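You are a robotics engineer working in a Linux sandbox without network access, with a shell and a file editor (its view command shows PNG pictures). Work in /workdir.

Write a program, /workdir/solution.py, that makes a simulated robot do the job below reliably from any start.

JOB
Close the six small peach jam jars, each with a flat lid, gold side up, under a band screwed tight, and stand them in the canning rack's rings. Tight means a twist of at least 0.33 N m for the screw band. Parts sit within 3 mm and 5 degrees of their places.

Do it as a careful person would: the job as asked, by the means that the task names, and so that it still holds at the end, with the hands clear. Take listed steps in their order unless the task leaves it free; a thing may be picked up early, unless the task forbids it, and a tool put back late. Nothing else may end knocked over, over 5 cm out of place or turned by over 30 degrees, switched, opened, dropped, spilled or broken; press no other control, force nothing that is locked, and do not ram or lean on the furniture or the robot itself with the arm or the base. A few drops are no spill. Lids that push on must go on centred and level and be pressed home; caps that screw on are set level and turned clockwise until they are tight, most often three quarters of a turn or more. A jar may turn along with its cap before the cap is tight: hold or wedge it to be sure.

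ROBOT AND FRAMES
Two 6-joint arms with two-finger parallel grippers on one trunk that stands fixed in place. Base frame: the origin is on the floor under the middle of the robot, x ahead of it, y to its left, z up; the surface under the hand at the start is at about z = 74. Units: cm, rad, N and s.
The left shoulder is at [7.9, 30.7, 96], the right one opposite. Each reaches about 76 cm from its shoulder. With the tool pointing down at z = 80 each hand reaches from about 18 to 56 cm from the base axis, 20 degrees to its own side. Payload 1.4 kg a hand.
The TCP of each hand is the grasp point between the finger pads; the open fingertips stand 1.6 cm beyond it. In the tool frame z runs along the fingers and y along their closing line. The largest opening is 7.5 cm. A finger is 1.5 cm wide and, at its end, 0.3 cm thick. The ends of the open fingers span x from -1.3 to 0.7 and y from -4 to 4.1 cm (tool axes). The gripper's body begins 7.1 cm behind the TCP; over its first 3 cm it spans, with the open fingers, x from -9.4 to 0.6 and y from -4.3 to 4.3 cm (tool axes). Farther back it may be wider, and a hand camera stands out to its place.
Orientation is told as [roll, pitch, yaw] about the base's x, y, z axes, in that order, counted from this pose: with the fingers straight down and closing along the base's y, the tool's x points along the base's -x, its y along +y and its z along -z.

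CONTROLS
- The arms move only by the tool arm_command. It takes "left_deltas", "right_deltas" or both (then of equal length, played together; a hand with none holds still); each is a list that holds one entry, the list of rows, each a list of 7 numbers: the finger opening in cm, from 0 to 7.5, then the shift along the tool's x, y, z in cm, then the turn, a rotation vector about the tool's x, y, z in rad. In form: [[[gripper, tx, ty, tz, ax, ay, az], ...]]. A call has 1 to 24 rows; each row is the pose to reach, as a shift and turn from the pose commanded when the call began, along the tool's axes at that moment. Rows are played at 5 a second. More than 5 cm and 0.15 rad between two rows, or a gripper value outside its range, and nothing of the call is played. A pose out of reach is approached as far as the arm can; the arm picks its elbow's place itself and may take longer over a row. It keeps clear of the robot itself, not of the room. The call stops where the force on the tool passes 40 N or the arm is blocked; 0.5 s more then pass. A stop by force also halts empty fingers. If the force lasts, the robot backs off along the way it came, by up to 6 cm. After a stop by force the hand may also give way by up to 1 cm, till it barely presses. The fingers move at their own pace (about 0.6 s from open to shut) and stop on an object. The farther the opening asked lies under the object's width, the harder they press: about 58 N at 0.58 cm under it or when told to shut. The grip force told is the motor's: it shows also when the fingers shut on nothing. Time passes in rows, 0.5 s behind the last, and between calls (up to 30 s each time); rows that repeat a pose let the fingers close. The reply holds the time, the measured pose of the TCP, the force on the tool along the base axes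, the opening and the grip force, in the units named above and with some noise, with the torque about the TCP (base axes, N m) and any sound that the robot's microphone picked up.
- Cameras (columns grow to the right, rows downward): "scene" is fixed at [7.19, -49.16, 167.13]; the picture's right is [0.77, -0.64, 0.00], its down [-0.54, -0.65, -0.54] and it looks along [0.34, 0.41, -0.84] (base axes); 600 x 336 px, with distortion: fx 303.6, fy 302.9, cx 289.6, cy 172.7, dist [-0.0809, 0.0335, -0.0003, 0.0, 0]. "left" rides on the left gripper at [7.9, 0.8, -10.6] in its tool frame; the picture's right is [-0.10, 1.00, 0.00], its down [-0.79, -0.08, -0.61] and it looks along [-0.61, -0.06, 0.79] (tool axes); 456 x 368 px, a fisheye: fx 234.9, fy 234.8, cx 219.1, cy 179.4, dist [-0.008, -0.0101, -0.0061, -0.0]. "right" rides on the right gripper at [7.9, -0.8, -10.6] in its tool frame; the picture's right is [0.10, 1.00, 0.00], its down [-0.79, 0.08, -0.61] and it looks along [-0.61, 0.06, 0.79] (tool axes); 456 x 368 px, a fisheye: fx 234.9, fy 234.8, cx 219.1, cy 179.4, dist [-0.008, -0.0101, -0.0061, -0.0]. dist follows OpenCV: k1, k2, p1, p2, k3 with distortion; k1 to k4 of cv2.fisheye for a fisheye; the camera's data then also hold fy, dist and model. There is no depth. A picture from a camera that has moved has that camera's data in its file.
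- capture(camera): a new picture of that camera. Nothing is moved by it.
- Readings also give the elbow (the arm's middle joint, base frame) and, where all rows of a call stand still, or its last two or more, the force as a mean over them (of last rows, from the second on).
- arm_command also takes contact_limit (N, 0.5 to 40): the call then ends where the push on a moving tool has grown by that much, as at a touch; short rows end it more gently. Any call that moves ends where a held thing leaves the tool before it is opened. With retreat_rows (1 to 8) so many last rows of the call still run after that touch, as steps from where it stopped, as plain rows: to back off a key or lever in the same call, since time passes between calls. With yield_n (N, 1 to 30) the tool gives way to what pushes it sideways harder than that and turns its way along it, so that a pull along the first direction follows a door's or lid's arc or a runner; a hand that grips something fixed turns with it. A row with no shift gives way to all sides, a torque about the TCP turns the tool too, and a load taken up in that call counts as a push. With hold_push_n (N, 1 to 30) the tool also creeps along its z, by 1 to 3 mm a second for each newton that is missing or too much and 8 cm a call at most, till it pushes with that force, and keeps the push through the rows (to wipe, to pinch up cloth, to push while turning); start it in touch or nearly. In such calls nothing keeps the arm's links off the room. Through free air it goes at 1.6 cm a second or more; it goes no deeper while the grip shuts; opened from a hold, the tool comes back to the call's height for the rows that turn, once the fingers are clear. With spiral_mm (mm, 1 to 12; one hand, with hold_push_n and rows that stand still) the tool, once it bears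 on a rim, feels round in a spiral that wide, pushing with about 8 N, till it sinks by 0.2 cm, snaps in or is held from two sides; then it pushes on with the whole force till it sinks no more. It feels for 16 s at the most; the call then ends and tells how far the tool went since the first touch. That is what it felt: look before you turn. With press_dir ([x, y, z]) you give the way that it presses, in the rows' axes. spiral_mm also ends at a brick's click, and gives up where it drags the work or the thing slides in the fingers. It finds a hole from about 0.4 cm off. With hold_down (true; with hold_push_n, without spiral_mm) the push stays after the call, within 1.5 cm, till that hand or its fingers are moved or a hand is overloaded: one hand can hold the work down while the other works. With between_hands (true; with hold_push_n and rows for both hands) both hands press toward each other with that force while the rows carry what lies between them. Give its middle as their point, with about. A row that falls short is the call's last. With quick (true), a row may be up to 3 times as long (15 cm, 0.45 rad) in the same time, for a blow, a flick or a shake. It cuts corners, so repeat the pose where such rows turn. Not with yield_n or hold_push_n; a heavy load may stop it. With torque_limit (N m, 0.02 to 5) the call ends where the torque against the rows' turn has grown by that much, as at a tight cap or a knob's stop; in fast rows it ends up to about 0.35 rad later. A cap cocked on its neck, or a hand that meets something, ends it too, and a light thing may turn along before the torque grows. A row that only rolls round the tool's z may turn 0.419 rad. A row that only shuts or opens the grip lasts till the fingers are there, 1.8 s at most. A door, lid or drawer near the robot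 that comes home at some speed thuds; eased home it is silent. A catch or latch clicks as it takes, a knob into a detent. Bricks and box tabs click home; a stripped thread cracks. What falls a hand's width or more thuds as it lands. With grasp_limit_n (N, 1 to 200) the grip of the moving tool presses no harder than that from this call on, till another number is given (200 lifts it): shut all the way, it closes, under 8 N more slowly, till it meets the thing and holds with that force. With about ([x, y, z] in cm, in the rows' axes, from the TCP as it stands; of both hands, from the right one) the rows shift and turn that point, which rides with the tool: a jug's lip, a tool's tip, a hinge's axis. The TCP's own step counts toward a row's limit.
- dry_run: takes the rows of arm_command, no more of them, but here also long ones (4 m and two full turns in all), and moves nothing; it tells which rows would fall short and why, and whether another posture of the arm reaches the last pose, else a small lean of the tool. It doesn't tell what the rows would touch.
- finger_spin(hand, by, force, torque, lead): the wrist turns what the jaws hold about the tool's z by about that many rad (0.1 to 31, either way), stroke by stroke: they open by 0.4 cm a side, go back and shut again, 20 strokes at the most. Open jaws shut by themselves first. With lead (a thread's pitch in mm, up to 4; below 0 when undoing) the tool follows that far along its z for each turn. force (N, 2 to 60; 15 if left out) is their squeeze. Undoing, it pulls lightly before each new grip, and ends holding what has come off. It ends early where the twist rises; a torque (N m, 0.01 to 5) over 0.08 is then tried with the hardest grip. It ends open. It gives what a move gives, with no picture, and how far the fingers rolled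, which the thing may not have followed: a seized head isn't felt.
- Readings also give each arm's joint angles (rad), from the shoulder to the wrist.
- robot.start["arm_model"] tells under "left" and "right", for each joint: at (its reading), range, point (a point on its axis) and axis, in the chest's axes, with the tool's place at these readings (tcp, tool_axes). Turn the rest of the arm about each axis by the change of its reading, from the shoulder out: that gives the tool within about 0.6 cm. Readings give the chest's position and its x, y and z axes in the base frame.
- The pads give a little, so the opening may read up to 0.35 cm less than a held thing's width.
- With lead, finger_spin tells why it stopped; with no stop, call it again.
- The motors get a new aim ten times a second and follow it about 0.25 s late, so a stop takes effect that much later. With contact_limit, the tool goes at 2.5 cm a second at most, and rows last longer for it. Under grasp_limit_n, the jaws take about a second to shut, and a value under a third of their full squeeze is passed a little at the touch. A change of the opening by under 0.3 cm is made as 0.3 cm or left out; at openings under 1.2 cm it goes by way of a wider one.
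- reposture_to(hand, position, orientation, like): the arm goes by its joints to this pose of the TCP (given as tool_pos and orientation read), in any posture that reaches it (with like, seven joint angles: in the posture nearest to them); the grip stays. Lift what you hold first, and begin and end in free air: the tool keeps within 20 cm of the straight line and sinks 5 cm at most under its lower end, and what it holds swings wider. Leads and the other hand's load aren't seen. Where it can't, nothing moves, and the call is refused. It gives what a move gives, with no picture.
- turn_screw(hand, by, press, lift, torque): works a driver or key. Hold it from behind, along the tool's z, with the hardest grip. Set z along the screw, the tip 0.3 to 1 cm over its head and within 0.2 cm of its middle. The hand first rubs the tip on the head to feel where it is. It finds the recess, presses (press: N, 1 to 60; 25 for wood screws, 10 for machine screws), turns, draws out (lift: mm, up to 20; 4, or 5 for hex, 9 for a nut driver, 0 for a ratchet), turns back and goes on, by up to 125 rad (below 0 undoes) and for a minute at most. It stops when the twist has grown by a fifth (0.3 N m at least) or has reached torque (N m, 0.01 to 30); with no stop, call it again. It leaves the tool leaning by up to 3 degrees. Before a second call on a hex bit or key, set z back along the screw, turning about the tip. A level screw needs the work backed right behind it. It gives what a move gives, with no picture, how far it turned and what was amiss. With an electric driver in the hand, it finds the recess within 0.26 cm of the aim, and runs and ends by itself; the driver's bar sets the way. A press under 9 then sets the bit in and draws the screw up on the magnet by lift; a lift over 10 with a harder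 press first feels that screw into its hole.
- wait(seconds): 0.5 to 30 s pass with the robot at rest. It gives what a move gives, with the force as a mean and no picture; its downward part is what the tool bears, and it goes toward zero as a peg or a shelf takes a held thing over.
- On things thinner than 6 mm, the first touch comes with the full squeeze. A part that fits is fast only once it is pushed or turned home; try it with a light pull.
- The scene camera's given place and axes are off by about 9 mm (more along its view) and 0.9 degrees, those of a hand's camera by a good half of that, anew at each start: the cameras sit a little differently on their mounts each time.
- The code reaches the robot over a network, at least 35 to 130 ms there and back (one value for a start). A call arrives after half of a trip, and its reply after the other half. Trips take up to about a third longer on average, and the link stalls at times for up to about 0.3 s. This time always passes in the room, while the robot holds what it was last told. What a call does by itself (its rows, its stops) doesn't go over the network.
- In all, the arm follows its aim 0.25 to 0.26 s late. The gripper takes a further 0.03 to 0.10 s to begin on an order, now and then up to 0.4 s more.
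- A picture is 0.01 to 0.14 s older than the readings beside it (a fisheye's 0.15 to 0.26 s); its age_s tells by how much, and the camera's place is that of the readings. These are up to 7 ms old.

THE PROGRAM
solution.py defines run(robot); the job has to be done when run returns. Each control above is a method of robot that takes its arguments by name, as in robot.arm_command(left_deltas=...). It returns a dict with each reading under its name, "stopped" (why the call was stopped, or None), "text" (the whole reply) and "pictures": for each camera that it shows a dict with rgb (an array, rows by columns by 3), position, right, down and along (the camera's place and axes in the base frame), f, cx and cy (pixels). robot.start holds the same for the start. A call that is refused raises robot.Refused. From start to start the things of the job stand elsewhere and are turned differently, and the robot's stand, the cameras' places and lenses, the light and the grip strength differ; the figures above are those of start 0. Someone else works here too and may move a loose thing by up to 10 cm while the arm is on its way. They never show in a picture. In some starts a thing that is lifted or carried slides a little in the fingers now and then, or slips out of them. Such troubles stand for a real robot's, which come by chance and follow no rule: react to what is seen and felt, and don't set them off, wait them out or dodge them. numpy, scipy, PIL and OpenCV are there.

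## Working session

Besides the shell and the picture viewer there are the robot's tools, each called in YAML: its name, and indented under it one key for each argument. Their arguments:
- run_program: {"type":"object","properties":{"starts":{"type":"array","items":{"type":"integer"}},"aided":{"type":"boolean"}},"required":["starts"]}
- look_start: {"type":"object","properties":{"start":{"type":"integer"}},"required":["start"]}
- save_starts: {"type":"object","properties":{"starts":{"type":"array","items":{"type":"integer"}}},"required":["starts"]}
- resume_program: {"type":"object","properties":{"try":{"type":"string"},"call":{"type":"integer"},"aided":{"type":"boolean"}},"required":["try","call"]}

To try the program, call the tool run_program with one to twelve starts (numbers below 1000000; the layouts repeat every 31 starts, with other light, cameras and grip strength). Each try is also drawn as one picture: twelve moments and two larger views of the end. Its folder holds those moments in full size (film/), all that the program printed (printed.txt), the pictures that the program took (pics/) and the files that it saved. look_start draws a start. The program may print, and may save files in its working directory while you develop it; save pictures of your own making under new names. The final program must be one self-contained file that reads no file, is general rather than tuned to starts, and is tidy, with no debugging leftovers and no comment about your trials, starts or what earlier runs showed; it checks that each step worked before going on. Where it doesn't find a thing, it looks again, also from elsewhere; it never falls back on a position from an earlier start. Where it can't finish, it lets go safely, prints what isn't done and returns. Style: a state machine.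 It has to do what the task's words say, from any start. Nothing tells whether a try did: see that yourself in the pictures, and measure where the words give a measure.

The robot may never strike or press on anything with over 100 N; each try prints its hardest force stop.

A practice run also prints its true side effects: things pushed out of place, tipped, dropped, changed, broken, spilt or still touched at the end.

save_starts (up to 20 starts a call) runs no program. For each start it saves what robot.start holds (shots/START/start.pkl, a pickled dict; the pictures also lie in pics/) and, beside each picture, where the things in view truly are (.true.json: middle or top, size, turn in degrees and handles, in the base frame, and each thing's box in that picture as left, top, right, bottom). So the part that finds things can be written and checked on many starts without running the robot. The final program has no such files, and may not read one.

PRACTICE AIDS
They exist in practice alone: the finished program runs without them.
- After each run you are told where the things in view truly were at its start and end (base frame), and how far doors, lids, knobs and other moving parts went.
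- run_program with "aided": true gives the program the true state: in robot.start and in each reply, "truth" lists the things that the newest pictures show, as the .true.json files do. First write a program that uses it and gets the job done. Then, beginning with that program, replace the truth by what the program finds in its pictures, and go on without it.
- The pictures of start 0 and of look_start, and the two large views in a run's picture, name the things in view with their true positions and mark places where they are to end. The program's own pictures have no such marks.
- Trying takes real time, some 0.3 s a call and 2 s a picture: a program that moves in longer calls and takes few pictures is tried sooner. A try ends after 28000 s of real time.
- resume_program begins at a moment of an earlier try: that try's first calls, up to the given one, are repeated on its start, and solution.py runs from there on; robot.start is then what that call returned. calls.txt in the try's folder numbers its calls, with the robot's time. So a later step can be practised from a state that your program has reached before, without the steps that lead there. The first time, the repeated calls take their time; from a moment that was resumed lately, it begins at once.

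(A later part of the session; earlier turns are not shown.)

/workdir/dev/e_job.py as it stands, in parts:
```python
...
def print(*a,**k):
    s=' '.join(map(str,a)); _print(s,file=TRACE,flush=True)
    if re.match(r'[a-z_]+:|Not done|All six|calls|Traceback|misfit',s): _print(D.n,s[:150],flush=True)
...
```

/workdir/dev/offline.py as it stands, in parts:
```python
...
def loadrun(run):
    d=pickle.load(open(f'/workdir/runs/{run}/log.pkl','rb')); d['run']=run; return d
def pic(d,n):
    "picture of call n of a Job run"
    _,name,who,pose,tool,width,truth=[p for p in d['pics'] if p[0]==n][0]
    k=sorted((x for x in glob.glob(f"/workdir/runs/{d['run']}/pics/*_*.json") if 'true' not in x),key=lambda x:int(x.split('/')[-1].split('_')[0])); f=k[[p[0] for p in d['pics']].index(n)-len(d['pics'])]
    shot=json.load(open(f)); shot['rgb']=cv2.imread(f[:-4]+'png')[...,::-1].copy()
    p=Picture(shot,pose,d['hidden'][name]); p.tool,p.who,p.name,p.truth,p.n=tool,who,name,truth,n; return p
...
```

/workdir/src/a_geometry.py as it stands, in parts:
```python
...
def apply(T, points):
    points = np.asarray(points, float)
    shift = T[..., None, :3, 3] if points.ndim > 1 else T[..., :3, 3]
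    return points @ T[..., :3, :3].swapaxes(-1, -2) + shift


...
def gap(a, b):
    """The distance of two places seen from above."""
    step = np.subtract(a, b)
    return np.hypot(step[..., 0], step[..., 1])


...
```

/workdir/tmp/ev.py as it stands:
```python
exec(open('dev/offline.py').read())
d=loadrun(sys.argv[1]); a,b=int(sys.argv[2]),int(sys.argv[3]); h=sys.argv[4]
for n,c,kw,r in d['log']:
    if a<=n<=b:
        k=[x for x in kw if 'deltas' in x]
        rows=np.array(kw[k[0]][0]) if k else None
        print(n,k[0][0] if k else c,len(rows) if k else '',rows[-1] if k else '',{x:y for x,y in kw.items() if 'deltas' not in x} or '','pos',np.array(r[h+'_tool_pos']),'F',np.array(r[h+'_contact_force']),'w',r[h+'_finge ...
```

```bash
cd /workdir; cat src/e_plan.py
```

```text
# ---------------------------------------------------------------- planning grips and ways

COUNT = 6
RING_TOP = TABLE + 3.2
TABLE_SPACE = (45.0, 0.0), 100.0, TABLE + 11.5      # a column that holds all the things, wherever they are
RINGS = np.array([[x, y, RACK_FLOOR - PLATE] for x in (-9.65, 0.0, 9.65) for y in (-4.8, 4.8)])
HOLD = np.array([-0.3, 0.0, 0.75])          # a held thing's axis goes through this point of the tool,
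LID_HOLD = np.array([0.1, 0.0, 1.35])       # and a lid's through this one
PRESS = 8.0                                 # N, on a band while it finds its thread
TIP_CORNERS = np.array([[0.65, 0.0, 1.6], [-1.0, 0.0, 1.6]])
SIGHT = np.array([-0.26, 0.0, 0.966])       # the middle of the camera's clear view, in the tool's axes,
SIGHT_PAST = np.array([-0.14, 0.0, 0.99])   # and of its view past a held thing
LEANS = (0.3, 0.45, 0.15, 0.6, 0.75, 0.0, 0.9, 1.05, -0.3, -0.45, -0.6)
SWINGS = np.array([0.0, 0.25, -0.25, 0.5, -0.5, 0.8, -0.8, 1.1, -1.1, 1.45, -1.45, 1.8, -1.8])
BENDS = (0.55, 0.25)                        # of the elbow: a stretched arm moves less exactly
FULL_STROKE = np.linspace(1.9, -1.9, 20)


def hand_points():
    """Points on the open hand with its wrist and camera, in the tool's frame."""
    points = [(x, 0.0, -12.4) for x in (0.0, 2.0, 4.0, 6.0)]
    points += product((6.9, 9.7), (-2.2, 0.0, 2.2), (-13.7, -10.8))
    for z, back, side in ((1.6, -1.0, 4.1), (0.0, -2.3, 4.3), (-2.0, -3.9, 4.7), (-3.5, -5.4, 5.4),
                          (-5.0, -9.4, 7.2), (-7.0, -9.4, 7.2), (-9.0, -9.4, 4.5)):
        across = (-side, side) if z > -6 else np.linspace(-side, side, 5)
        points += product(np.linspace(back, 0.65, int((0.65 - back) / 2.5) + 2), across, [z])
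    wrist = [circle(r, z, 8) - [4.4, 0, 0] for r, z in ((3, -13), (3, -17), (3.5, -21), (4.5, -25), (4.5, -29))]
    return np.vstack([points, *wrist])


HAND = hand_points()
LEEWAY = np.minimum(0.05 + 0.15 * (1.6 - HAND[:, 2]), 0.9)


def ledge_room(points, ledge):
    return np.maximum(points[..., 0] - ledge, np.abs(points[..., 2] - np.mean(LEDGE_LEVELS)) - np.ptp(LEDGE_LEVELS) / 2)


class Hold:
    """A thing and its pose in the tool's frame."""

    def __init__(self, thing, lean, tip=None):
        self.thing, self.lean = thing, lean
        R = tool_axes(0.0, lean)
        if tip is None:
            tip = thing.kind.tip if thing.place[2] > BOARD else max(thing.kind.tip, 0.1)
        point = LID_HOLD if thing.kind is FLAT_LID and lean > 0 else HOLD
        self.in_tool = frame(R.T, point + R[2] * (min((TIP_CORNERS - point) @ R[2]) - tip))
        self.origin = None              # the place and the swing at which it was taken

    def pose(self, arm, place, swing):
        """The tool's pose with the thing upright at this place, swung off the line from the shoulder."""
        return frame(about("z", arm.chain.heading_to(place) + swing), place) @ inverse(self.in_tool)

    @property
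    def points(self):
        kind = self.thing.kind
        return apply(self.in_tool, np.vstack([circle(kind.radius, z, 12) for z in np.linspace(0, kind.height, 3)]))


@dataclass
class Move:
    """A plan to carry a thing to a place."""
    arm: Arm
    hold: Hold
    pick: float         # the tool's swing where it takes the thing
    place: np.ndarray
    drop: float         # and where it puts it


def covered_kind(known, looks_banded, spare_bands):
    """How far on a covered jar is. A band is hard to tell from afar, so the number of loose ones must agree."""
    if known is OPEN_JAR or (known is BANDED_JAR and not looks_banded and spare_bands > 0):
        return LIDDED_JAR
    return BANDED_JAR if known is LIDDED_JAR and looks_banded and spare_bands < 0 else known


class Scene:
    """What stands on the table and round it, and the free ways between."""

    def __init__(self):
        self.rack, self.ledge = upright([60.0, 8.0, PLATE]), LEDGE      # until they are measured
        self.things = []
        self.posts = []
        self.barriers = []              # upright columns to keep out of: place, radius and top
        self.footholds = []             # every place where a thing has stood: the table is there

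    def of(self, *kinds):
        return [thing for thing in self.things if thing.kind in kinds]

    @property
    def rings(self):
        return apply(self.rack, RINGS)

    def ring_at(self, place):
        return next((ring for ring in self.rings if gap(ring, place) < 2.0), None)

    def standing(self, place):
        """The place at the nearest of the levels on which things stand there."""
        levels = np.array([TABLE if self.ring_at(place) is None else RACK_FLOOR, POST, TABLE + LID_SEAT])
        return np.r_[place[:2], levels[np.argmin(np.abs(levels - place[2]))]]

    @property
    def front(self):
        """From this x on, a carried thing is surely over the table."""
        return min((mark[0] for mark in self.footholds + self.posts), default=0.0) - 1.0

    def update(self, known, seen):
        """Take over what a survey has found, with what is known of those things; tells whether all were found."""
        jars = [thing for thing in seen if thing.kind in JARS][:COUNT]
        spare_bands = sum(thing.kind is SCREW_BAND for thing in seen) - sum(old.kind in JARS[:2] for old in known)
        for thing in sorted(seen, key=lambda thing: min((gap(thing.place, old.place) for old in known), default=0)):
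            alike = [old for old in known if old.kind is thing.kind or (old.kind in JARS and thing.kind in JARS)]
            old = min(alike, key=lambda old: gap(old.place, thing.place), default=None)
            if old is None or gap(old.place, thing.place) > 12.0:
                old = Thing(BANDED_JAR if thing.kind is CLOSED_JAR else thing.kind, thing.place)
            known = [other for other in known if other is not old]
            if thing.kind in JARS[1:]:
                thing.kind = covered_kind(old.kind, thing.kind is CLOSED_JAR, spare_bands)
            thing.troubles, thing.off = old.troubles, old.off if gap(old.place, thing.place) < 0.8 else None
        for jar in jars:
            jar.place[2] = TABLE if self.ring_at(jar.place) is None else RACK_FLOOR
        lids, bands = (COUNT - sum(jar.kind in kinds for jar in jars) for kinds in (JARS[1:], JARS[2:]))
        loose = [thing for thing in seen if thing.kind is FLAT_LID][:lids] + [thing for thing in seen if thing.kind is SCREW_BAND][:bands]
        self.things = jars + loose
        for thing in self.things:
            marks = self.posts if thing.place[2] > BOARD else self.footholds
            if all(gap(thing.place, mark) > 3.0 for mark in marks):
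                marks.append(thing.place)
        return len(self.things) == COUNT + lids + bands

    @contextmanager
    def keeping_out(self, place, radius, top):
        self.barriers.append((place, radius, top))
        try:
            yield
        finally:
            self.barriers.pop()

    @contextmanager
    def supposing(self, thing, place, kind=None):
        """For planning ahead: the scene with one thing elsewhere, or further on."""
        before = thing.place, thing.kind
        thing.place, thing.kind = place, kind or thing.kind
        try:
            yield
        finally:
            thing.place, thing.kind = before

    def room(self, points, without=None, floor=True):
        """How far each point is from the nearest obstacle, but for the thing left out."""
        x, y, z = np.moveaxis(points, -1, 0).copy()
        along, across, _ = np.moveaxis(np.abs(apply(inverse(self.rack), points)), -1, 0)
        rack = np.minimum(np.maximum(along - 14.2, across - 9.2), np.maximum(along - 17, across - 4))
        room = np.minimum.reduce([
            np.maximum(rack, z - RING_TOP),
            ledge_room(points, self.ledge),
            np.maximum(np.interp(y, *self.back()) + 0.4 * (z - TABLE) - x, np.abs(y - self.rack[1, 3]) - 38),
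            z - TABLE + (0 if floor else 99)])
        columns = [(thing.place, thing.kind.radius, thing.top[2]) for thing in self.things if thing is not without]
        columns += [(post, 6.3, BOARD) for post in self.posts] + [((6, side), 6.4, 106.0) for side in (-30, 30)]
        low, high = np.array([[x.min(), y.min(), z.min()], [x.max(), y.max(), z.max()]]) + [[-3], [3]]
        for (u, v, *_), radius, top in columns + self.barriers:
            if low[2] < top and low[0] - radius < u < high[0] + radius and low[1] - radius < v < high[1] + radius:
                room = np.minimum(room, np.maximum(np.sqrt((x - u) ** 2 + (y - v) ** 2) - radius, z - top))
        return room

    def back(self):
        """For each y, the x up to which the table is free: the card stands behind the rack and the things."""
        ys = np.arange(-60.0, 80.0, 2.0)
        marks = np.array([self.rack[:3, 3], *self.footholds, *self.posts])
        behind_things = np.where(np.abs(ys[:, None] - marks[:, 1]) < 11, marks[:, 0] + 6.0, 0).max(axis=1)
        return ys, np.maximum(behind_things, self.rack[0, 3] + np.abs(self.rack[0, :2]) @ [16.0, 9.2] + 5.5)

    def allows(self, arm, poses, without=None, margin=0.0, bend=BENDS[1], push=0.0):
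        """For each run of poses: whether the arm reaches them all and the hand touches nothing there.

        The robot also refuses aims that lie in its own body, as they may while the hand presses."""
        good = arm.chain.reaches(poses, bend=bend).all(axis=-1)
        if good.any():
            poses = poses[good].reshape(-1, 4, 4)
            free = self.room(apply(poses, HAND), without) >= LEEWAY + margin
            free &= ledge_room(apply(arm.chain.aim(arm.chain.true_joints(poses), push), HAND), LEDGE) > 0.1 * push
            good[good] = free.reshape(good.sum(), -1).all(axis=1)
        return good

    def swings(self, arm, hold, place, bend=BENDS[1]):
        """The swings at which the hand can come down to hold a thing at this place, and lift it."""
        heights = np.linspace(0, max(self.lift(place), hold.thing.kind.hover) + 0.8, 3)
        poses = np.stack([raised(hold.pose(arm, place, SWINGS), height) for height in heights], axis=1)
        return list(SWINGS[self.allows(arm, poses, hold.thing, bend=bend)])

    def lead(self, arm, hold, swing):
        """How far in front of a band the fingers can come down: they only just span its middle."""
        goal, kind = hold.pose(arm, hold.thing.place, swing), hold.thing.kind
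        leads = np.outer([2.5, 2.0, 1.5, 0.0] if kind.radius > 3.5 else [0.0], np.cross(goal[:3, 1], Z))
        ways = shifted(goal, leads[:, None] + np.outer([kind.hover + 0.5, kind.height - kind.tip - 0.6], Z))
        return next(iter(leads[self.allows(arm, ways, hold.thing)]), leads[-1])

    def stroke(self, arm, hold, place, without, height=0.0, push=0.0):
        """The longest clockwise run of swings through which the hand can turn what it holds at this place."""
        poses = hold.pose(arm, place, FULL_STROKE)
        good = self.allows(arm, np.stack([poses, raised(poses, height)], axis=1), without, push=push)
        runs = np.split(np.arange(len(good)), np.flatnonzero(~good))
        return max((list(FULL_STROKE[run[good[run]]]) for run in runs), key=len)

    def lifted(self, arm, hold, place, swing):
        """The pose at which a thing is just clear of its place, and of the ledge."""
        forward = max(0.0, self.ledge + hold.thing.kind.radius + 1.8 - place[0])
        return shifted(hold.pose(arm, place, swing), [forward, 0.0, self.lift(place)])

    def lift(self, place):
        return 2.5 if self.ring_at(place) is None else RING_TOP + 1.3 - RACK_FLOOR

    def clearance(self, poses, ends, hold, spare=1.8):
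        """For each pose of a way: whether the hand and its load have room to spare, and whether they at least pass."""
        points, load = (HAND, None) if hold is None else (np.vstack([HAND, hold.points]), hold.thing)
        least, room = (self.room(apply(T, points), load).min(axis=-1) for T in (ends, poses))
        travelled = np.linalg.norm(poses[..., None, :3, 3] - ends[:, :3, 3], axis=-1)
        return [room + 0.15 >= np.minimum(wish, spare) for wish in ((least + 0.15 * travelled).min(axis=-1), least.min())]

    def low_route(self, arm, start, goal, hold):
        """The rows that carry a jar close over the table, round the other jars rather than over them, or None."""
        chain, jar, ends = arm.chain, hold.thing, np.array([start, goal])
        held = ends @ hold.in_tool
        places = held[:, :3, 3]
        if jar.kind not in JARS or places[:, 2].max() > RING_TOP + 2.5 or gap(*places) < 3.0:
            return None
        swings = np.angle((held[:, 0, 0] + 1j * held[:, 1, 0]) / np.exp(1j * chain.heading_to(places)))

        def poses_at(spots):
            behind, ahead = gap(spots, places[0]), gap(spots, places[1])
            return hold.pose(arm, spots, (swings[0] * ahead + swings[1] * behind) / (ahead + behind))

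        cells = AREA[::4, ::4] + (RING_TOP + 1.8) * Z
        free = (cells[..., 0] > self.front) & chain.reaches(poses_at(cells), margin=0.2)
        free |= gap(cells[:, :, None], places).min(axis=-1) < 3.0
        costs = np.full(free.shape, np.inf)
        low, high = (self.clearance(poses_at(cells[free] + rise * Z), ends, hold)[0] for rise in (0.0, 7.5))
        costs[free] = np.select([low, high], [1.0, 8.0], 60.0)
        path = cheapest_path(cells, costs + 2 * ramp(self.room(cells + 6 * Z, jar), 7.5, 5.0), *places)
        if path is None:
            return None
        levels, run = np.arange(2.5, 17.0, 0.5), np.r_[0, np.cumsum(gap(path[1:], path[:-1]))]
        path[:, 2] = TABLE
        roomy = self.clearance(poses_at(path[:, None] + levels[:, None] * Z), ends, hold)[0]
        needs = np.where(roomy, levels[0], levels + 0.5).max(axis=1)
        path[:, 2] += np.max(needs - 0.8 * np.maximum(np.abs(run - run[:, None]) - 2.0, 0), axis=1)

        def way(share):
            return poses_at(np.stack([np.interp(share * run[-1], run, values) for values in path.T], axis=-1))

        first, last = way(np.array([0.0, 1.0]))
        rows = np.vstack([line(start, first, 1.5), paced(way, 2.0), line(last, goal, 1.5)])
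        passable = chain.reaches(rows, 0.02, 0.15) & self.clearance(rows, ends, hold, 1.3)[1]
        return rows if passable.all() and roomy[:, -1].all() else None

    def route(self, arm, start, goal, hold=None):
        """The rows of the lowest free way over the things from start to goal, or None."""
        chain, ends = arm.chain, np.array([start, goal])
        heavy = hold is not None and hold.thing.kind in JARS
        radii = chain.distance_to(ends[:, :3, 3])

        def over(T, level, limit):
            """T at this level, drawn in to this radius and leant forward as far as the reach demands."""
            out, radius = (T[:3, 3] - chain.shoulder) * [1, 1, 0], chain.distance_to(T[:3, 3])
            place = [*(chain.shoulder + out * np.clip(radius, 23, limit) / radius)[:2], level]
            leans = np.outer(np.arange(0.0, 0.35 if heavy else 0.8, 0.1), np.cross(out, Z) / radius)
            poses = frame(Rotation.from_rotvec(leans).as_matrix() @ T[:3, :3], place)
            return next(iter(poses[chain.reaches(poses, margin=0.02, bend=0.2)]), None)

        def straight_up(T, level):
            """A load is raised and lowered straight, so that it would fall back on its place if it slipped."""
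            poses = raised(T, np.linspace(level - T[2, 3], 0, 8) if hold else [0.0])
            return next(iter(poses[chain.reaches(poses, margin=0.02, bend=0.2)]), T)

        makeshifts = []
        for rise, limit in [(None, 99), *product((0, 3, 6, 9, 12, 16), (99, 60, 52, 44, 36))]:
            if radii.max() < limit < 99:
                continue
            marks, level = [start, goal], ends[:, 2, 3].max() + (rise or 0)
            if rise is not None:
                marks[1:1] = straight_up(start, level), *(over(T, level, limit) for T in ends), straight_up(goal, level)
                if any(T is None for T in marks):
                    continue
            marks = [A for A, B in zip(marks, marks[1:]) if A is start or np.linalg.norm((B - A)[:3, 3]) > 0.5] + [goal]
            marks[1:-1] = [T for T in marks[1:-1] if np.linalg.norm((T - start)[:3, 3]) > 0.5]
            rows = np.vstack([arm.sweep(A, B, 2.5 if heavy else 3.5) for A, B in zip(marks, marks[1:])])
            roomy, passable = map(all, self.clearance(rows, ends, hold))
            over_table = hold is None or rows[:, 0, 3].min() > min(self.front, *ends[:, 0, 3]) - 1.0
            if roomy and over_table:
                return rows
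            if passable:
                makeshifts.append((not roomy, not over_table, len(makeshifts), rows))
        return min(makeshifts)[-1] if makeshifts else None

    def viewpoints(self, arm, thing, distance, axes):
        """Free poses from which the camera sees the thing's top unhidden; those with the given axes first."""
        lean, swing = np.array(sorted(product(LEANS, SWINGS), key=lambda wish: abs(wish[0] - 0.1) + 0.4 * abs(wish[1]))).T
        R = np.repeat([*axes, *tool_axes(arm.chain.heading_to(thing.place) + swing, lean)], 2, axis=0)
        sights = np.outer(np.resize([distance, distance + 7], len(R)), SIGHT_PAST if arm.hold else SIGHT) + arm.mount[:3, 3]
        poses = frame(R, thing.top - np.einsum("nij,nj->ni", R, sights))
        for T in poses[arm.chain.reaches(poses)]:
            rays = np.linspace(thing.top + circle(2.5, 0, 6), apply(T, arm.mount[:3, 3]), 20)[3:]
            if self.allows(arm, T[None, None], margin=1.2)[0] and self.room(rays, thing).min() > 0:
                yield T

    def spots(self, thing):
        """Free places on the table for a thing, with the room to spare round it."""
        low, high = np.min(self.footholds + self.posts, axis=0), np.max(self.footholds + self.posts, axis=0)
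        low[0] = min(low[0], self.rack[0, 3] - np.abs(self.rack[0, :2]) @ [14.0, 9.2] + 3.0)
        xs, ys = np.arange(low[0] - 0.5, high[0], 1.0), np.arange(low[1], high[1], 1.0)
        places = np.stack(np.meshgrid(xs, ys, [TABLE]), -1).reshape(-1, 3)
        spare = np.minimum(self.room(places - 9 * Z, thing, floor=False), places[:, 0] - self.ledge) - thing.kind.radius
        return places[spare > 1.0], spare[spare > 1.0]

    def moves(self, arms, thing, places):
        """For each of these places in turn, the handiest move of the thing to it, if one of the arms can manage it.

        After trouble with the thing, the move is done another way."""
        def handy(arm, hold, place):
            easy = self.swings(arm, hold, place, BENDS[0])
            return [(0.6 * abs(swing) + (swing not in easy), swing) for swing in easy[:3] or self.swings(arm, hold, place)[:3]]

        grips = [(arm, hold, handy(arm, hold, thing.place)) for arm, hold in product(arms, [Hold(thing, lean) for lean in LEANS])]
        grips = [grip for grip in grips if grip[2]]
        ideal = 0.3 if thing.kind in JARS else 0.0      # flat things are measured best from straight above
        for place in places if grips else ():
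            options = [(a + b + abs(hold.lean - ideal) + 0.2 * arms.index(arm), Move(arm, hold, pick, place, drop))
                       for arm, hold, picks in grips for (a, pick), (b, drop) in product(picks, handy(arm, hold, place))]
            best = (move for _, move in sorted(options, key=lambda option: option[0])[:20])
            yield from list(islice(filter(self.has_route, best), 1 + thing.troubles % 4))[-1:]

    def has_route(self, move):
        arm, hold = move.arm, move.hold
        ends = self.lifted(arm, hold, hold.thing.place, move.pick), self.lifted(arm, hold, move.place, move.drop)
        return self.route(arm, *ends, hold) is not None


def cheapest_path(cells, costs, start, goal):
    """A smooth line from start to goal through a grid of cells that cost this much to cross, or None."""
    here, there = (np.unravel_index(np.argmin(gap(cells, end)), costs.shape) for end in (start, goal))
    steps, totals = np.hypot(*np.mgrid[-1:2, -1:2]), np.full(costs.shape, np.inf)
    totals[there] = 0.0
    for _ in range(2 * max(costs.shape)):
        totals = np.minimum(totals, grey_erosion(totals, structure=-steps) + costs - 1)
    if np.isinf(totals[here]):
        return None
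    path, totals = [start], np.pad(totals, 1, constant_values=np.inf)
    while here != there:
        around = totals[here[0]:here[0] + 3, here[1]:here[1] + 3] + np.where(steps > 0, steps, np.inf)
        here = tuple(np.add(here, np.unravel_index(np.argmin(around), (3, 3))) - 1)
        path.append(goal if here == there else cells[here])
    chord = np.linspace(start, goal, len(path))
    bow = gaussian_filter1d(np.vstack([-(path - chord)[:0:-1], path - chord, -(path - chord)[-2::-1]]), 1.5, axis=0)
    return chord + bow[len(path) - 1:2 * len(path) - 1]


def best_apart(places, costs, count, apart=3.0):
    """The cheapest places that are not too near each other."""
    for _ in range(count):
        if not np.isfinite(costs).any():
            return
        place = places[np.argmin(costs)]
        costs = np.where(gap(places, place) < apart, np.inf, costs)
        yield place
```

```bash
cd /workdir; cat tmp/v.py; ls runs/028_start18/pics | sed -n '1,400p' | awk -F_ '$1>=330 && $1<=380' | grep png | tr '\n' ' '; python3 tmp/v.py 028_start18 1 - 336 338 348 353 356 374
```

```text
# v.py run scale box n n n ...
exec(open('dev/offline.py').read())
d=loadrun(sys.argv[1]); s=int(sys.argv[2]); box=None if sys.argv[3]=='-' else tuple(map(int,sys.argv[3].split(',')))
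ims=[show(pic(d,int(n)),[],s,box) for n in sys.argv[4:]]
per=max(1,1400//ims[0].shape[1]); ims+=[0*ims[0]]*(-len(ims)%per if len(ims)>per else 0)
cv2.imwrite('tmp/a.png',np.vstack([np.hstack(ims[i:i+per]) for i in range(0,len(ims),per)]))
335_left.png 340_right.png 343_right.png 350_right.png 353_right.png 355_right.png 361_right.png 367_right.png 371_right.png 374_right.png 376_right.png Traceback (most recent call last):
  File "/workdir/tmp/v.py", line 4, in <module>
    ims=[show(pic(d,int(n)),[],s,box) for n in sys.argv[4:]]
              ~~~^^^^^^^^^^
  File "<string>", line 38, in pic
IndexError: list index out of range
```

```bash
cd /workdir; cat dev/offline.py; python3 - <<'E'
import pickle
exec(open('dev/offline.py').read())
d=loadrun('028_start18')
print([ (p[0],p[2]) for p in d['pics'] if 320<p[0]<380])
E
```

```text
import pickle,sys,glob,json,time
for f in sorted(glob.glob('/workdir/src/[a-y]_*.py')): exec(compile(open(f).read(),f,'exec'))
sys.path.insert(0,'/workdir/tmp'); from mont import mont
np.set_printoptions(linewidth=200,suppress=True,precision=2)
class FakeRobot:
    Refused=KeyError
    def __init__(s,start): s.start=start
    def capture(s,camera): return {'pictures':{camera:s.next}}
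def old_log(s,n=99):
    log=pickle.load(open(f'/workdir/runs/004_start{s}/log.pkl','rb')); link=Link(FakeRobot(log[0][1])); arms={h:Arm(link,h) for h in ("left","right")}; out={}; racks={}
    for h,a in arms.items():
        E=[e for e in log if e[0]=='pic' and e[1]==h and e[2]=='rack']
        def look(e): link.reply.update(e[4]); link.robot.next=e[3]; return a.look()
        for e in E[:n]: p=look(e); a.note_rack(p)
        racks[h]=a.calibrate(p); out[h]=[look(e) for e in E]
    return log[0][1]['truth'],arms,out,racks
def draw(p,shape,pose,im,s):
    pts,_=contour(p,shape,pose)
    for u in p.project(apply(pose,pts)): cv2.circle(im,tuple(np.round((u+.5)*s-.5).astype(int).tolist()),1,(255,0,0),-1)

def load(run):
    d=pickle.load(open(f'/workdir/runs/{run}/log.pkl','rb')); P=[]
    for tag,name,shot,pose,tool,hidden,width,n,truth in d['pics']:
        p=Picture(shot,pose,hidden); p.tag,p.name,p.tool,p.width,p.n,p.truth=tag,name,tool,width,n,truth; P.append(p)
    return d,P
def crop(p,point,size=70,s=4,im=None):
    u=p.project(point); im=cv2.resize(p.rgb[...,::-1],None,fx=s,fy=s,interpolation=cv2.INTER_CUBIC) if im is None else im
    return cv2.getRectSubPix(im,(2*size*s,2*size*s),((u+.5)*s).tolist())
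def truth_of(s):
    c=pickle.load(open(f'/workdir/cache/{s}.pkl','rb')); rack=c['rack']; T=c['start']['truth']
    t=[t for t in T if 'rack' in t['name']][0]; yaw=np.radians(t['yaw']); a=rotvec(rack[:3,:3])[2]; yw=a+((yaw-a+np.pi/2)%np.pi-np.pi/2)
    M=rack@inverse(frame(rot([0,0,yw]),[*t['centre'][:2],PLATE]))
    return rack,M,{k:[apply(M,[*t['centre'][:2],t['foot_top_z'][0]]) for t in T if n in t['name']] for k,n in (('jar','jam jar'),('lid','lid'),('band','band'))}
def loadrun(run):
    d=pickle.load(open(f'/workdir/runs/{run}/log.pkl','rb')); d['run']=run; return d
def pic(d,n):
    "picture of call n of a Job run"
    _,name,who,pose,tool,width,truth=[p for p in d['pics'] if p[0]==n][0]
    k=sorted((x for x in glob.glob(f"/workdir/runs/{d['run']}/pics/*_*.json") if 'true' not in x),key=lambda x:int(x.split('/')[-1].split('_')[0])); f=k[[p[0] for p in d['pics']].index(n)-len(d['pics'])]
    shot=json.load(open(f)); shot['rgb']=cv2.imread(f[:-4]+'png')[...,::-1].copy()
    p=Picture(shot,pose,d['hidden'][name]); p.tool,p.who,p.name,p.truth,p.n=tool,who,name,truth,n; return p
def show(p,items=(),s=2,box=None):
    im=cv2.resize(p.rgb[...,::-1],None,fx=s,fy=s,interpolation=cv2.INTER_CUBIC)
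    for shape,pose in items: draw(p,shape,pose if np.ndim(pose)==2 else upright(np.array(pose,float)),im,s)
    return im if box is None else im[box[1]*s:box[3]*s,box[0]*s:box[2]*s]
def truepos(d,p,key,near):
    L=[apply(d['M'],[*t['centre'][:2],t['foot_top_z'][0]]) for t in p.truth if key in t['name']]; return min(L,key=lambda c:gap(c,near))
def arms_of(run):
    d=loadrun(run); c=pickle.load(open(f"/workdir/cache/{run.split('start')[1]}.pkl",'rb')); link=Link(FakeRobot(c['start'])); A={h:Arm(link,h) for h in('left','right')}
    for h,a in A.items(): a.chain.offsets,a.chain.base,a.mount,a.hidden=c[h]
    return d,c,link,A
[(321, 'let_go'), (325, 'locate'), (327, 'locate'), (329, 'grasp'), (336, 'take'), (338, 'locate'), (349, 'let_go'), (353, 'locate'), (356, 'grasp'), (367, 'lift'), (375, 'let_go')]
```

```bash
cd /workdir; python3 tmp/v.py 028_start18 1 - 336 338 349 353 356 367
```

```text
(no output)
```

View /workdir/tmp/a.png

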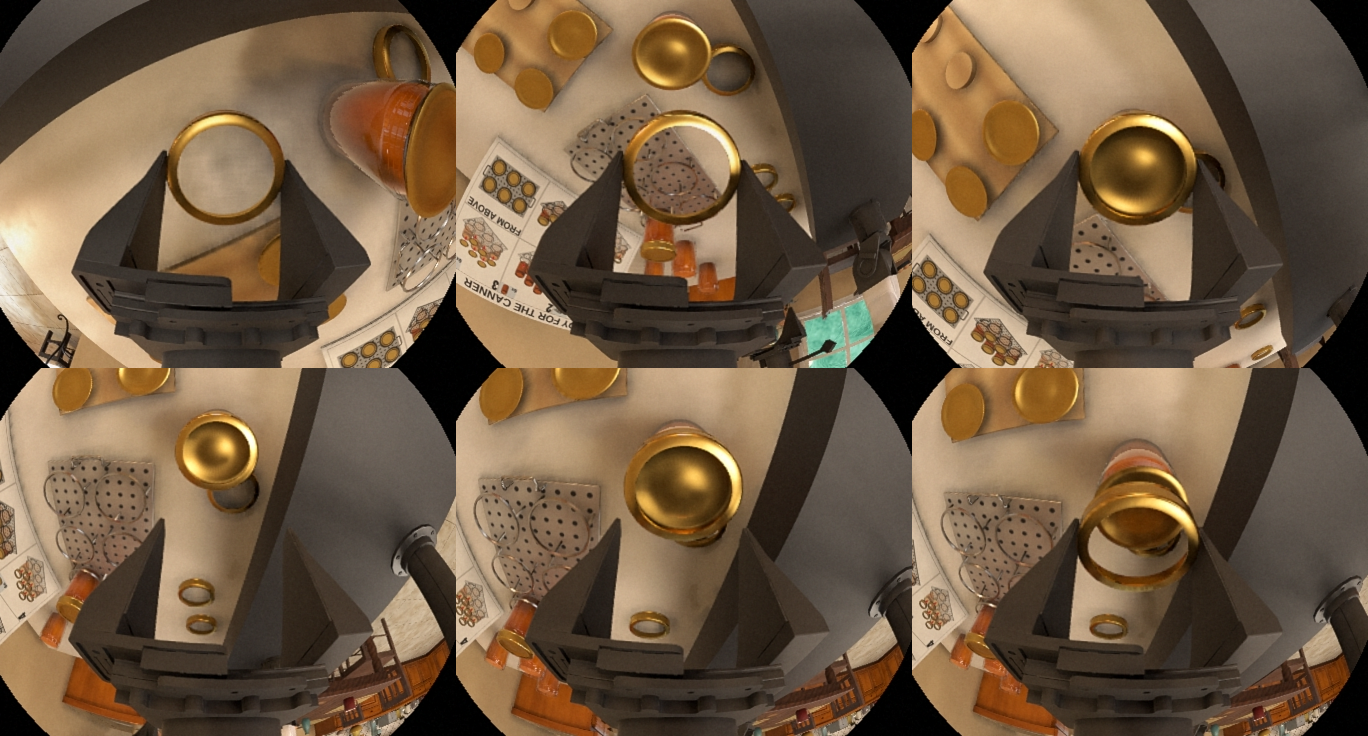

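```bash
cd /workdir; python3 - <<'E'
exec(open('dev/offline.py').read())
d=loadrun('028_start18')
for n in (321,325,336,338,349,353,356,367,375,445):
    p=pic(d,n)
    for t in p.truth:
        c=apply(d['M'],t['centre'])
        if gap(c,[24,-5.8,0])<3: print(n,t['name'],c,t['foot_top_z'],t['tilt'],t['yaw'])
E
python3 tmp/ev.py 028_start18 343 368 right | cut -c1-200
```

```text
321 small peach jam jar [24.04 -5.84 78.9 ] [74.0, 83.8] 0 179.0
321 flat jam lid [23.94 -5.74 84.4 ] [84.2, 84.6] 0 -111.0
325 small peach jam jar [24.04 -5.84 78.9 ] [74.0, 83.8] 0 179.0
325 flat jam lid [24.04 -5.84 83.8 ] [83.6, 84.0] 0 -111.0
336 small peach jam jar [24.04 -5.84 78.9 ] [74.0, 83.8] 0 179.0
336 flat jam lid [24.04 -5.84 83.8 ] [83.6, 84.0] 0 -111.0
338 small peach jam jar [24.04 -5.84 78.9 ] [74.0, 83.8] 0 179.0
338 flat jam lid [24.04 -5.84 83.8 ] [83.6, 84.0] 0 -111.0
349 small peach jam jar [23.84 -5.84 78.9 ] [74.0, 83.9] 0 178.0
349 flat jam lid [23.94 -5.84 83.8 ] [83.6, 84.1] 0 -119.0
349 screw band [23.84 -5.84 84.1 ] [83.3, 84.9] 1 179.0
353 small peach jam jar [23.84 -5.84 78.9 ] [74.0, 83.8] 0 178.0
353 flat jam lid [23.84 -5.84 83.8 ] [83.6, 84.0] 0 -119.0
353 screw band [23.84 -5.84 84.1 ] [83.3, 84.8] 0 179.0
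356 small peach jam jar [23.84 -5.84 78.9 ] [74.0, 83.8] 0 178.0
356 flat jam lid [23.84 -5.84 83.8 ] [83.6, 84.0] 0 -119.0
356 screw band [23.84 -5.84 84.1 ] [83.3, 84.8] 0 179.0
367 small peach jam jar [23.64 -6.04 78.9 ] [74.0, 83.8] 0 177.0
367 flat jam lid [23.64 -6.14 83.8 ] [83.6, 84.0] 0 -119.0
367 screw band [23.84 -5.74 87.1 ] [86.2, 87.9] 1 178.0
375 small peach jam jar [23.64 -6.04 78.9 ] [74.0, 83.8] 0 177.0
375 flat jam lid [23.64 -6.14 83.8 ] [83.6, 84.0] 0 -119.0
375 screw band [23.64 -5.64 84.7 ] [83.9, 85.6] 1 138.0
445 small peach jam jar [23.64 -6.04 78.9 ] [74.0, 83.8] 0 177.0
445 flat jam lid [23.74 -6.04 83.8 ] [83.6, 84.0] 0 -119.0
445 screw band [23.84 -5.14 83.9 ] [80.4, 87.4] 36 148.0
343 r 4 [ 0.   -0.01 -0.1  -0.06  0.   -0.    0.  ]  pos [23.37 -5.74 86.75] F [-0.3  0.5  0.5] w 7.19 36.6  
344 r 4 [ 0.   -0.04 -0.01  0.36 -0.   -0.    0.  ]  pos [23.27 -5.8  86.56] F [ 0.  -0.2  1.6] w 7.19 36.1  
345 r 4 [ 0.   -0.2  -0.05  0.48 -0.   -0.    0.  ]  pos [23.28 -5.84 86.51] F [1.2 1.7 3.4] w 7.19 36.2  
346 r 6 [ 0.   -0.32 -0.03  0.77 -0.   -0.   -0.  ]  pos [23.19 -5.93 85.8 ] F [-0.5  0.9  2.9] w 7.19 36.4  
347 r 3 [ 0.   -1.87 -0.25  1.43  0.01 -0.05 -0.01]  pos [23.3  -5.78 85.65] F [ 0.6  2.4 10.4] w 7.19 36.1  
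348 r 2 [ 0.    1.58  0.24 -1.43 -0.01  0.05  0.01]  pos [23.22 -5.92 85.75] F [1.  2.4 4.6] w 7.19 35.9  
350 r 2 [7.5 0.  0.  0.  0.  0.  0. ] {'grasp_limit_n': 200} pos [23.46 -5.63 85.34] F [-0.7 -0.3  0.8] w 7.5 0.1  
351 r 8 [ 7.5   0.91  0.12 -2.87 -0.   -0.   -0.  ]  pos [23.37 -5.75 87.48] F [ 0.6 -0.3  0. ] w 7.5 0.1  
352 r 10 [ 7.5   0.94  2.97 -6.31  0.11 -0.28 -0.71]  pos [22.15 -3.43 94.16] F [0.4 0.8 0.2] w 7.5 0.1  
354 r 5 [ 7.5   0.39 -1.02  6.72 -0.    0.   -0.01]  pos [22.82 -3.36 87.87] F [ 0.1 -0.1 -0.3] w 7.5 0.0  
355 r 4 [ 7.5   0.24 -0.03  0.47 -0.01  0.01 -0.  ]  pos [22.85 -3.64 87.1 ] F [-0.3 -0.5 -1.3] w 7.5 0.0  
357 r 4 [ 7.5  -0.01 -0.08 -0.18  0.   -0.    0.01]  pos [22.89 -3.63 87.19] F [-0.5  1.2 -0.2] w 7.5 0.1  
358 r 6 [ 7.5  -0.01 -0.09  0.92  0.   -0.   -0.  ]  pos [23.01 -3.41 86.62] F [-0.5  0.6  0.6] w 7.5 0.1  
359 r 8 [ 7.5   2.69 -0.02  1.73 -0.    0.    0.  ]  pos [23.07 -6.04 84.45] F [ 0.2  1.2 -0.2] w 7.5 0.1  
360 r 4 [ 7.5  -0.01  0.01 -0.35  0.    0.   -0.  ]  pos [23.06 -6.18 84.59] F [0.  0.2 0.6] w 7.5 0.1  
361 r 4 [ 7.5  -0.15 -0.01 -0.21  0.   -0.   -0.  ]  pos [23.11 -6.11 84.87] F [ 0.8  0.2 -0.6] w 7.5 0.1  
362 r 2 [0. 0. 0. 0. 0. 0. 0.] {'grasp_limit_n': 200} pos [23.09 -6.11 84.89] F [-0.3 -0.3 -0.3] w 7.17 51.7  
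363 r 3 [ 0.    0.16  0.24  1.23 -0.02  0.01 -0.  ]  pos [23.02 -6.02 84.83] F [ 0.9 -0.5  8.1] w 7.17 52.1  
364 r 2 [ 0.   -0.02  0.15  0.07  0.   -0.    0.  ]  pos [23.02 -6.02 84.83] F [0.1 0.6 7. ] w 7.17 51.8  
365 r 2 [ 0.   -0.23 -0.3  -1.24  0.01 -0.01 -0.  ]  pos [23.07 -6.03 84.93] F [ 1.5  2.8 -0.5] w 7.17 51.3  
366 r 7 [ 0.   -0.01 -0.07 -3.23  0.01 -0.01 -0.  ]  pos [23.22 -6.14 87.91] F [ 0.9 -0.3 -0.9] w 7.17 52.0  
368 r 14 [ 0.   -0.16  0.47  0.35 -0.01  0.01  0.7 ]  pos [22.75 -5.97 88.16] F [-0.5 -0.1  0.8] w 7.17 52.1  
```

```bash
cd /workdir; cat > tmp/slides.py <<'E'
exec(open('dev/offline.py').read())
for run in sys.argv[1:]:
    d=loadrun(run); last={}; out=[]
    for n,name,who,pose,tool,width,truth in d['pics']:
        if not truth or width>7.35 or width<5 : last.pop(name,None); continue
        L=[(np.linalg.norm(apply(d['M'],t['centre'])+[0,0,3 if 'jar' in t['name'] else 0]-tool[:3,3]),t) for t in truth if 'jam jar' in t['name']]
        if not L or who not in('lift','let_go','set_down'): continue
        r,t=min(L,key=lambda x:x[0])
        if r>6: continue
        c=apply(d['M'],t['centre']); h=tool[2,3]-c[2]
        if who=='lift': last[name]=(n,h,width,t['tilt']); out.append(f"{n}:{h:.1f}/{t['tilt']}")
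        elif name in last and (abs(h-last[name][1])>0.45 or t['tilt']>3): out.append(f"[{n} {who} {h-last[name][1]:+.1f} w{width-last[name][2]:+.2f} t{t['tilt']}]")
    print(run,' '.join(out))
E
python3 tmp/slides.py 028_start{3,4,6,7,8,10,11,13,14,18}
```

```text
028_start3 97:2.7/0 [106 let_go +0.6 w-0.03 t0] 215:6.3/0 282:4.5/1 340:2.6/1 428:5.7/1 476:4.5/0 505:2.8/1 569:6.0/0 614:4.5/0 666:2.7/1 764:6.0/0 817:4.4/0 847:2.8/1 947:6.2/1 996:4.6/0 1030:2.5/2 1125:6.1/2 1170:4.3/0
028_start4 93:2.7/1 169:6.0/2 231:4.4/0 317:2.7/1 414:6.0/2 464:4.5/1 544:2.8/0 616:6.1/1 667:4.4/1 740:2.8/0 811:6.0/1 860:4.4/0 889:2.7/1 990:6.0/1 1034:4.3/0 1084:2.7/0 1177:6.4/1 1230:4.5/0
028_start6 93:2.9/0 156:6.0/1 207:4.4/0 236:2.6/1 301:5.7/1 354:4.9/0 [357 set_down -0.5 w+0.00 t2] 385:2.8/1 480:5.8/2 529:4.5/0 562:2.8/1 660:5.9/0 708:4.5/0 735:2.7/1 835:5.7/1 882:4.3/0 907:2.7/1 1007:5.9/1 1056:4.4/0
028_start7 92:3.0/0 202:6.1/1 257:4.4/0 285:2.9/1 374:6.2/0 425:4.1/0 457:2.6/1 775:2.7/0
028_start8 148:2.9/1 217:6.1/1 266:4.5/0 293:2.6/1 359:6.2/2 [393 let_go -0.6 w-0.02 t1] 408:4.5/0 522:2.6/0 593:6.3/2 641:4.4/0 676:2.8/1 769:5.9/1 811:4.3/0 840:2.8/1 928:6.1/1 978:4.5/1 1013:2.4/1 1110:6.2/1 1156:4.3/0
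028_start10 92:2.7/1 168:6.0/1 220:4.6/1 267:2.7/0 334:6.1/0 392:4.8/0
028_start11 93:2.8/1 164:6.0/1 216:4.7/1 [219 set_down -0.5 w+0.00 t1] 263:2.8/1 362:5.8/0 [415 let_go -0.5 w+0.00 t1] 435:4.7/0 [438 set_down -0.6 w+0.00 t2] [460 let_go -0.6 w-0.03 t1] 506:2.7/1 604:6.1/1 653:4.5/0 683:2.6/1 864:6.1/0 907:4.4/0 949:2.8/1 1068:5.8/1 1123:4.6/1 1195:2.7/0 1298:5.9/1 1345:4.6/0
028_start13 123:5.5/3
028_start14 122:2.7/1 215:6.0/1 285:4.4/0 328:2.5/1 427:6.1/1 492:4.3/0 519:2.8/1 617:6.2/1 693:4.4/0 733:2.7/0 866:6.0/0 916:4.4/0 962:2.8/1 1089:6.0/1 1152:4.4/0 1184:2.8/1 1267:5.5/2 1328:4.2/0
028_start18 96:2.7/0 121:2.7/0 195:5.6/1 247:4.5/0 281:2.6/0 367:8.9/0 [375 let_go -2.4 w+0.00 t0] 675:2.9/1 811:5.8/0 [864 let_go -0.5 w+0.00 t1] 883:4.7/0 [886 set_down -0.5 w+0.00 t1] [901 let_go -0.5 w+0.00 t0] 952:2.7/0 [961 let_go +0.7 w+0.00 t2] 1061:5.5/0 1117:4.4/0 1166:2.9/1 1287:6.1/0 1341:4.8/0 [1344 set_down -0.6 w+0.00 t2] [1352 let_go -0.6 w+0.00 t1]
```

```bash
cd /workdir; cat src/b_vision.py | sed -n 1,200p
```

```text
# ---------------------------------------------------------------- the things' shapes

TABLE = 74.0
RACK_FLOOR, PLATE = TABLE + 0.55, TABLE + 0.72      # where the jars stand, and where the rack's holes appear
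HOLE_PITCH, HOLE_COUNT = 2.0, np.array([14, 9])


class Shape:
    """A round thing as circles (radius, height over its foot): those of its outline and of its bore."""

    def __init__(self, outline, bore=(), on_jar=False):
        self.outline = [circle(*c) for c in outline]
        self.bore = [circle(*c) for c in bore]
        self.on_jar = on_jar            # the outline's lower side merges with the jam, whose flanks count instead
        radius, bottom = outline[0]
        top = max(z for r, z in outline if r == radius)
        self.wall = (FLANK_RADIUS, FLANK_LEVELS) if on_jar else (radius, np.arange(bottom + 0.15, top, 0.15))


JAR_HEIGHT, JAM_LEVEL, BAND_HEIGHT = 9.8, 9.1, 1.55
LID_SEAT = 9.65         # heights over a jar's foot: of its lid's foot,
THREAD_START = 9.3      # of a band's foot where its thread begins to take,
THREAD_END = 8.6        # and where it is home
THREAD_PITCH = 0.62
FLANK_RADIUS, FLANK_LEVELS = 2.92, np.arange(2.5, 7.3, 0.4)
JAR = Shape([(2.87, JAM_LEVEL)], on_jar=True)     # the glass hardly shows; the jam's top does
LID_ON_JAR = Shape([(3.35, 9.97), (3.34, 10.14)], on_jar=True)
LID = Shape([(3.35, 0.35), (3.34, 0.52)])
BAND_OUTLINE = np.array([(3.62, 0.1), (3.62, 1.3), (3.48, BAND_HEIGHT)])
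BAND = Shape(BAND_OUTLINE, [(2.85, BAND_HEIGHT), (3.55, 0.0)])
BAND_ON_JAR, LOOSE_ON_JAR = (Shape(BAND_OUTLINE + [0, level]) for level in (THREAD_END, 9.15))


# ---------------------------------------------------------------- pictures

class Picture:
    """A hand camera's picture, with the camera's true pose in the base frame."""

    def __init__(self, shot, pose=None, hidden=None):
        self.rgb = shot["rgb"]
        self.focal = np.array([shot["f"], shot["fy"]])
        self.centre = np.array([shot["cx"], shot["cy"]])
        self.dist = np.array(shot["dist"])
        U, _, V = np.linalg.svd(np.array([shot["right"], shot["down"], shot["along"]], float).T)
        self.read_pose = frame(U @ V, shot["position"])
        self.pose = self.read_pose if pose is None else pose
        rows, columns = np.indices(self.rgb.shape[:2])
        self.clear = np.hypot(columns - self.centre[0], rows - self.centre[1]) < 232
        if hidden is not None:
            self.clear &= ~hidden
        self.balance()

    def balance(self):
        """Colours relative to the table's, with their brightness, strength and redness."""
        image = cv2.GaussianBlur(self.rgb.astype(np.float32), (0, 0), 0.5) + 4
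        pixels = image[self.clear][::7]
        pixels = pixels[pixels.sum(1) > np.percentile(pixels.sum(1), 45)]
        tint = pixels[:, 2] / pixels[:, 0]
        white = np.median(pixels[tint >= np.percentile(tint, 45)], axis=0)
        self.balanced = (image / white).astype(np.float32)
        red, green, blue = np.moveaxis(self.balanced, 2, 0)
        self.bright = (red + green + blue) / 3
        self.colour = (red - blue) / (red + blue + 0.05)
        self.redness = (red - green) / (np.maximum(red - blue, 0) + 0.08)

    def bend(self, angle):
        return np.polyval([*self.dist[::-1], 1.0], angle * angle)

    def image_of(self, local):
        radius = np.hypot(local[..., 0], local[..., 1]) + 1e-9
        angle = np.minimum(np.arctan2(radius, local[..., 2]), 1.4)
        return local[..., :2] * (angle * self.bend(angle) / radius)[..., None] * self.focal + self.centre

    def project(self, points):
        return self.image_of(apply(inverse(self.pose), points))

    def on_plane(self, pixels, z):
        """Where the pixels' rays meet the level z; NaN for rays that look too flat."""
        flat = (np.asarray(pixels, float) - self.centre) / self.focal
        radius = np.linalg.norm(flat, axis=-1, keepdims=True) + 1e-9
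        angle = radius
        for _ in range(8):
            angle = radius / self.bend(angle)
        rays = np.concatenate([flat / radius * np.sin(angle), np.cos(angle)], axis=-1) @ self.pose[:3, :3].T
        drop = np.where(rays[..., 2:] < -0.25, rays[..., 2:], np.nan)
        return self.pose[:3, 3] + rays * (z - self.pose[2, 3]) / drop

    def sample(self, image, pixels, border=0.0):
        grid = np.asarray(pixels, np.float32)
        grid = grid.reshape(len(grid), -1, 2)
        values = cv2.remap(image.astype(np.float32), grid, None, cv2.INTER_LINEAR, borderValue=border)
        return values.reshape(np.shape(pixels)[:-1] + image.shape[2:])

    def sees(self, pixels):
        return self.sample(self.clear, pixels) > 0.99


def contour(picture, shape, pose):
    """The points of a thing that make its contour, with the directions that lead off it in the picture."""
    points, normals = [], []
    for circles, side in ((shape.outline, 1), (shape.bore, -1)):
        if not circles:
            continue
        drawn = [picture.project(apply(pose, c)) for c in circles]
        hull = cv2.convexHull(np.vstack(drawn).astype(np.float32))
        for own, pixels in zip(circles, drawn):
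            along = np.roll(pixels, -1, axis=0) - np.roll(pixels, 1, axis=0)
            normal = along[:, ::-1] * [1, -1] / (np.linalg.norm(along, axis=1)[:, None] + 1e-9)
            normal *= side * np.sign(np.sum(normal * (pixels - pixels.mean(0))))
            if side > 0:
                keep = [cv2.pointPolygonTest(hull, tuple(p), True) < 0.05 for p in pixels.tolist()]
            else:
                others = [d.astype(np.float32) for d in drawn if d is not pixels]
                keep = [all(cv2.pointPolygonTest(d, tuple(p), False) > 0 for d in others) for p in pixels.tolist()]
            if shape.on_jar:
                up = picture.project(apply(pose, own + [0, 0, 0.1])) - pixels
                keep = keep & (np.sum(normal * up, axis=1) > -0.1 * np.linalg.norm(up, axis=1))
            points.append(own[keep])
            normals.append(normal[keep])
    (x, y, z), (radius, levels) = apply(inverse(pose), picture.pose[:3, 3]), shape.wall
    if len(levels) and np.hypot(x, y) > max(z - JAR_HEIGHT if shape.on_jar else 0.5 * (z - levels[-1]), 2 * radius):
        for side in (-1, 1):
            angle = np.arctan2(y, x) + side * np.arccos(radius / np.hypot(x, y))
            out = np.array([np.cos(angle), np.sin(angle), 0.0])
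            flank = radius * out + np.outer(levels, [0, 0, 1])
            normal = picture.project(apply(pose, flank + 0.1 * out)) - picture.project(apply(pose, flank))
            points.append(flank)
            normals.append(normal / np.linalg.norm(normal, axis=1)[:, None])
    return np.vstack(points), np.vstack(normals)


def find_edges(picture, pixels, normals, reach):
    """Along each normal, in half pixels: how much each place looks like the thing's edge, its exact offset,
    and whether the contour is in view there.

    The edge is the last step before an even background, which a highlight on the rim does not mislead."""
    steps = np.arange(-reach - 4, reach + 5.51, 0.5)
    lines = pixels[:, None] + steps[:, None] * normals[:, None]
    seen, colour, rgb = picture.sees(lines), picture.sample(picture.colour, lines), picture.sample(picture.balanced, lines)
    change = np.linalg.norm(rgb[:, 3:-1] - rgb[:, 1:-3] + 0.5 * (rgb[:, 4:] - rgb[:, :-4]), axis=-1)
    here = np.arange(8, len(steps) - 11)
    before, step, after = (change[:, here - 2 + k] for k in (-1, 0, 1))
    beyond = np.max([change[:, here - 2 + k] for k in (4, 5, 6, 7)], axis=0)
    inside, outside = np.maximum(colour[:, here - 3], colour[:, here - 8]), colour[:, here + 4]
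    marks = ramp(step / (beyond + 0.06), 0.55, 1.3) * (0.3 + 0.7 * ramp(inside - outside, 0.0, 0.15)) * (inside > 0.08)
    marks *= (step > 0.07) & (step >= before) & (step >= after) & seen[:, here - 4] & seen[:, here + 4]
    fine = np.clip(0.5 * (after - before) / np.maximum(2 * step - before - after, 1e-6), -1, 1)
    return marks, steps[here] + 0.5 * fine, seen[:, here[len(here) // 2]]


def best_shift(marks, J, reach, height):
    """The shift that lays the most of the contour on edges; J tells how it moves each point along its normal."""
    sizes, axes = np.linalg.eigh(2 * J[:, :2].T @ J[:, :2] / len(J))
    grid = np.mgrid[-reach:reach + 0.1:0.5, -reach:reach + 0.1:0.5].reshape(2, -1).T
    flat = np.c_[grid / np.sqrt(sizes) @ axes.T, np.zeros(len(grid))]
    nearer = np.r_[-np.linalg.lstsq(J[:, :2], J[:, 2], rcond=None)[0], 1.0]
    marks = cv2.GaussianBlur(np.pad(marks, ((0, 0), (4, 4))), (9, 1), 1.3)
    options = []
    for rise in np.linspace(-2, 2, 9) if height > 0.1 else [0.0]:
        shifts = flat + rise * height * nearer
        index = np.clip(np.round(2 * (shifts @ J.T + reach)).astype(int) + 4, 0, marks.shape[1] - 1)
        scores = marks[np.arange(len(J)), index].sum(axis=1) * (1 - 0.1 * np.sum(grid ** 2, axis=1) / reach ** 2 - 0.02 * rise ** 2)
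        options.append((scores.max(), *shifts[np.argmax(scores)]))
    return max(options)[1:]


class Fit:
    """A thing's pose from its contour, with the shares of the contour that are in view and that agree."""

    def __init__(self, pose, seen, support):
        self.pose, self.seen, self.support = pose, seen, support
        self.place = pose[:3, 3]
        self.tilt = float(np.arccos(np.clip(pose[2, 2], -1, 1)))


def fit_shape(picture, shape, start, reach=6.0, height=0.1, tilt=1e-4):
    """Fit a shape's contour to the picture; height and tilt tell how far these may be from the start's."""
    state = np.zeros(5)

    def placed(x):
        return frame(rot([x[3], x[4], 0]) @ start[:3, :3], start[:3, 3] + x[:3])

    for span, freedom in ((reach, None), (3.0, 0.3), (2.0, 1.0), (2.0, 1.0)):
        points, normals = contour(picture, shape, placed(state))
        pixels = picture.project(apply(placed(state), points))
        marks, offsets, seen = find_edges(picture, pixels, normals, span)
        distinct = marks.any(axis=1)
        if distinct.sum() < 10:
            return Fit(placed(state), seen.mean(), 0.0)
        J = np.stack([np.sum((picture.project(apply(placed(state + d), points)) - pixels) * normals, axis=1) / 1e-3
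                      for d in 1e-3 * np.eye(5)], axis=1)
        if freedom is None:
            state[:3] = best_shift(marks, J[:, :3], span, height)
            continue
        offsets = offsets[np.arange(len(J)), np.argmax(marks * np.exp(-0.5 * (offsets / span) ** 2), axis=1)]
        prior = 1 / np.array([5.0, 5.0, height, tilt * freedom, tilt * freedom])
        step = np.zeros(5)
        for width in (span / 2, 0.7, 0.5, 0.5):
            weight = distinct / (1 + ((offsets - J @ step) / width) ** 2) ** 2
            normal = J.T @ (J * weight[:, None]) + np.diag(prior ** 2)
```

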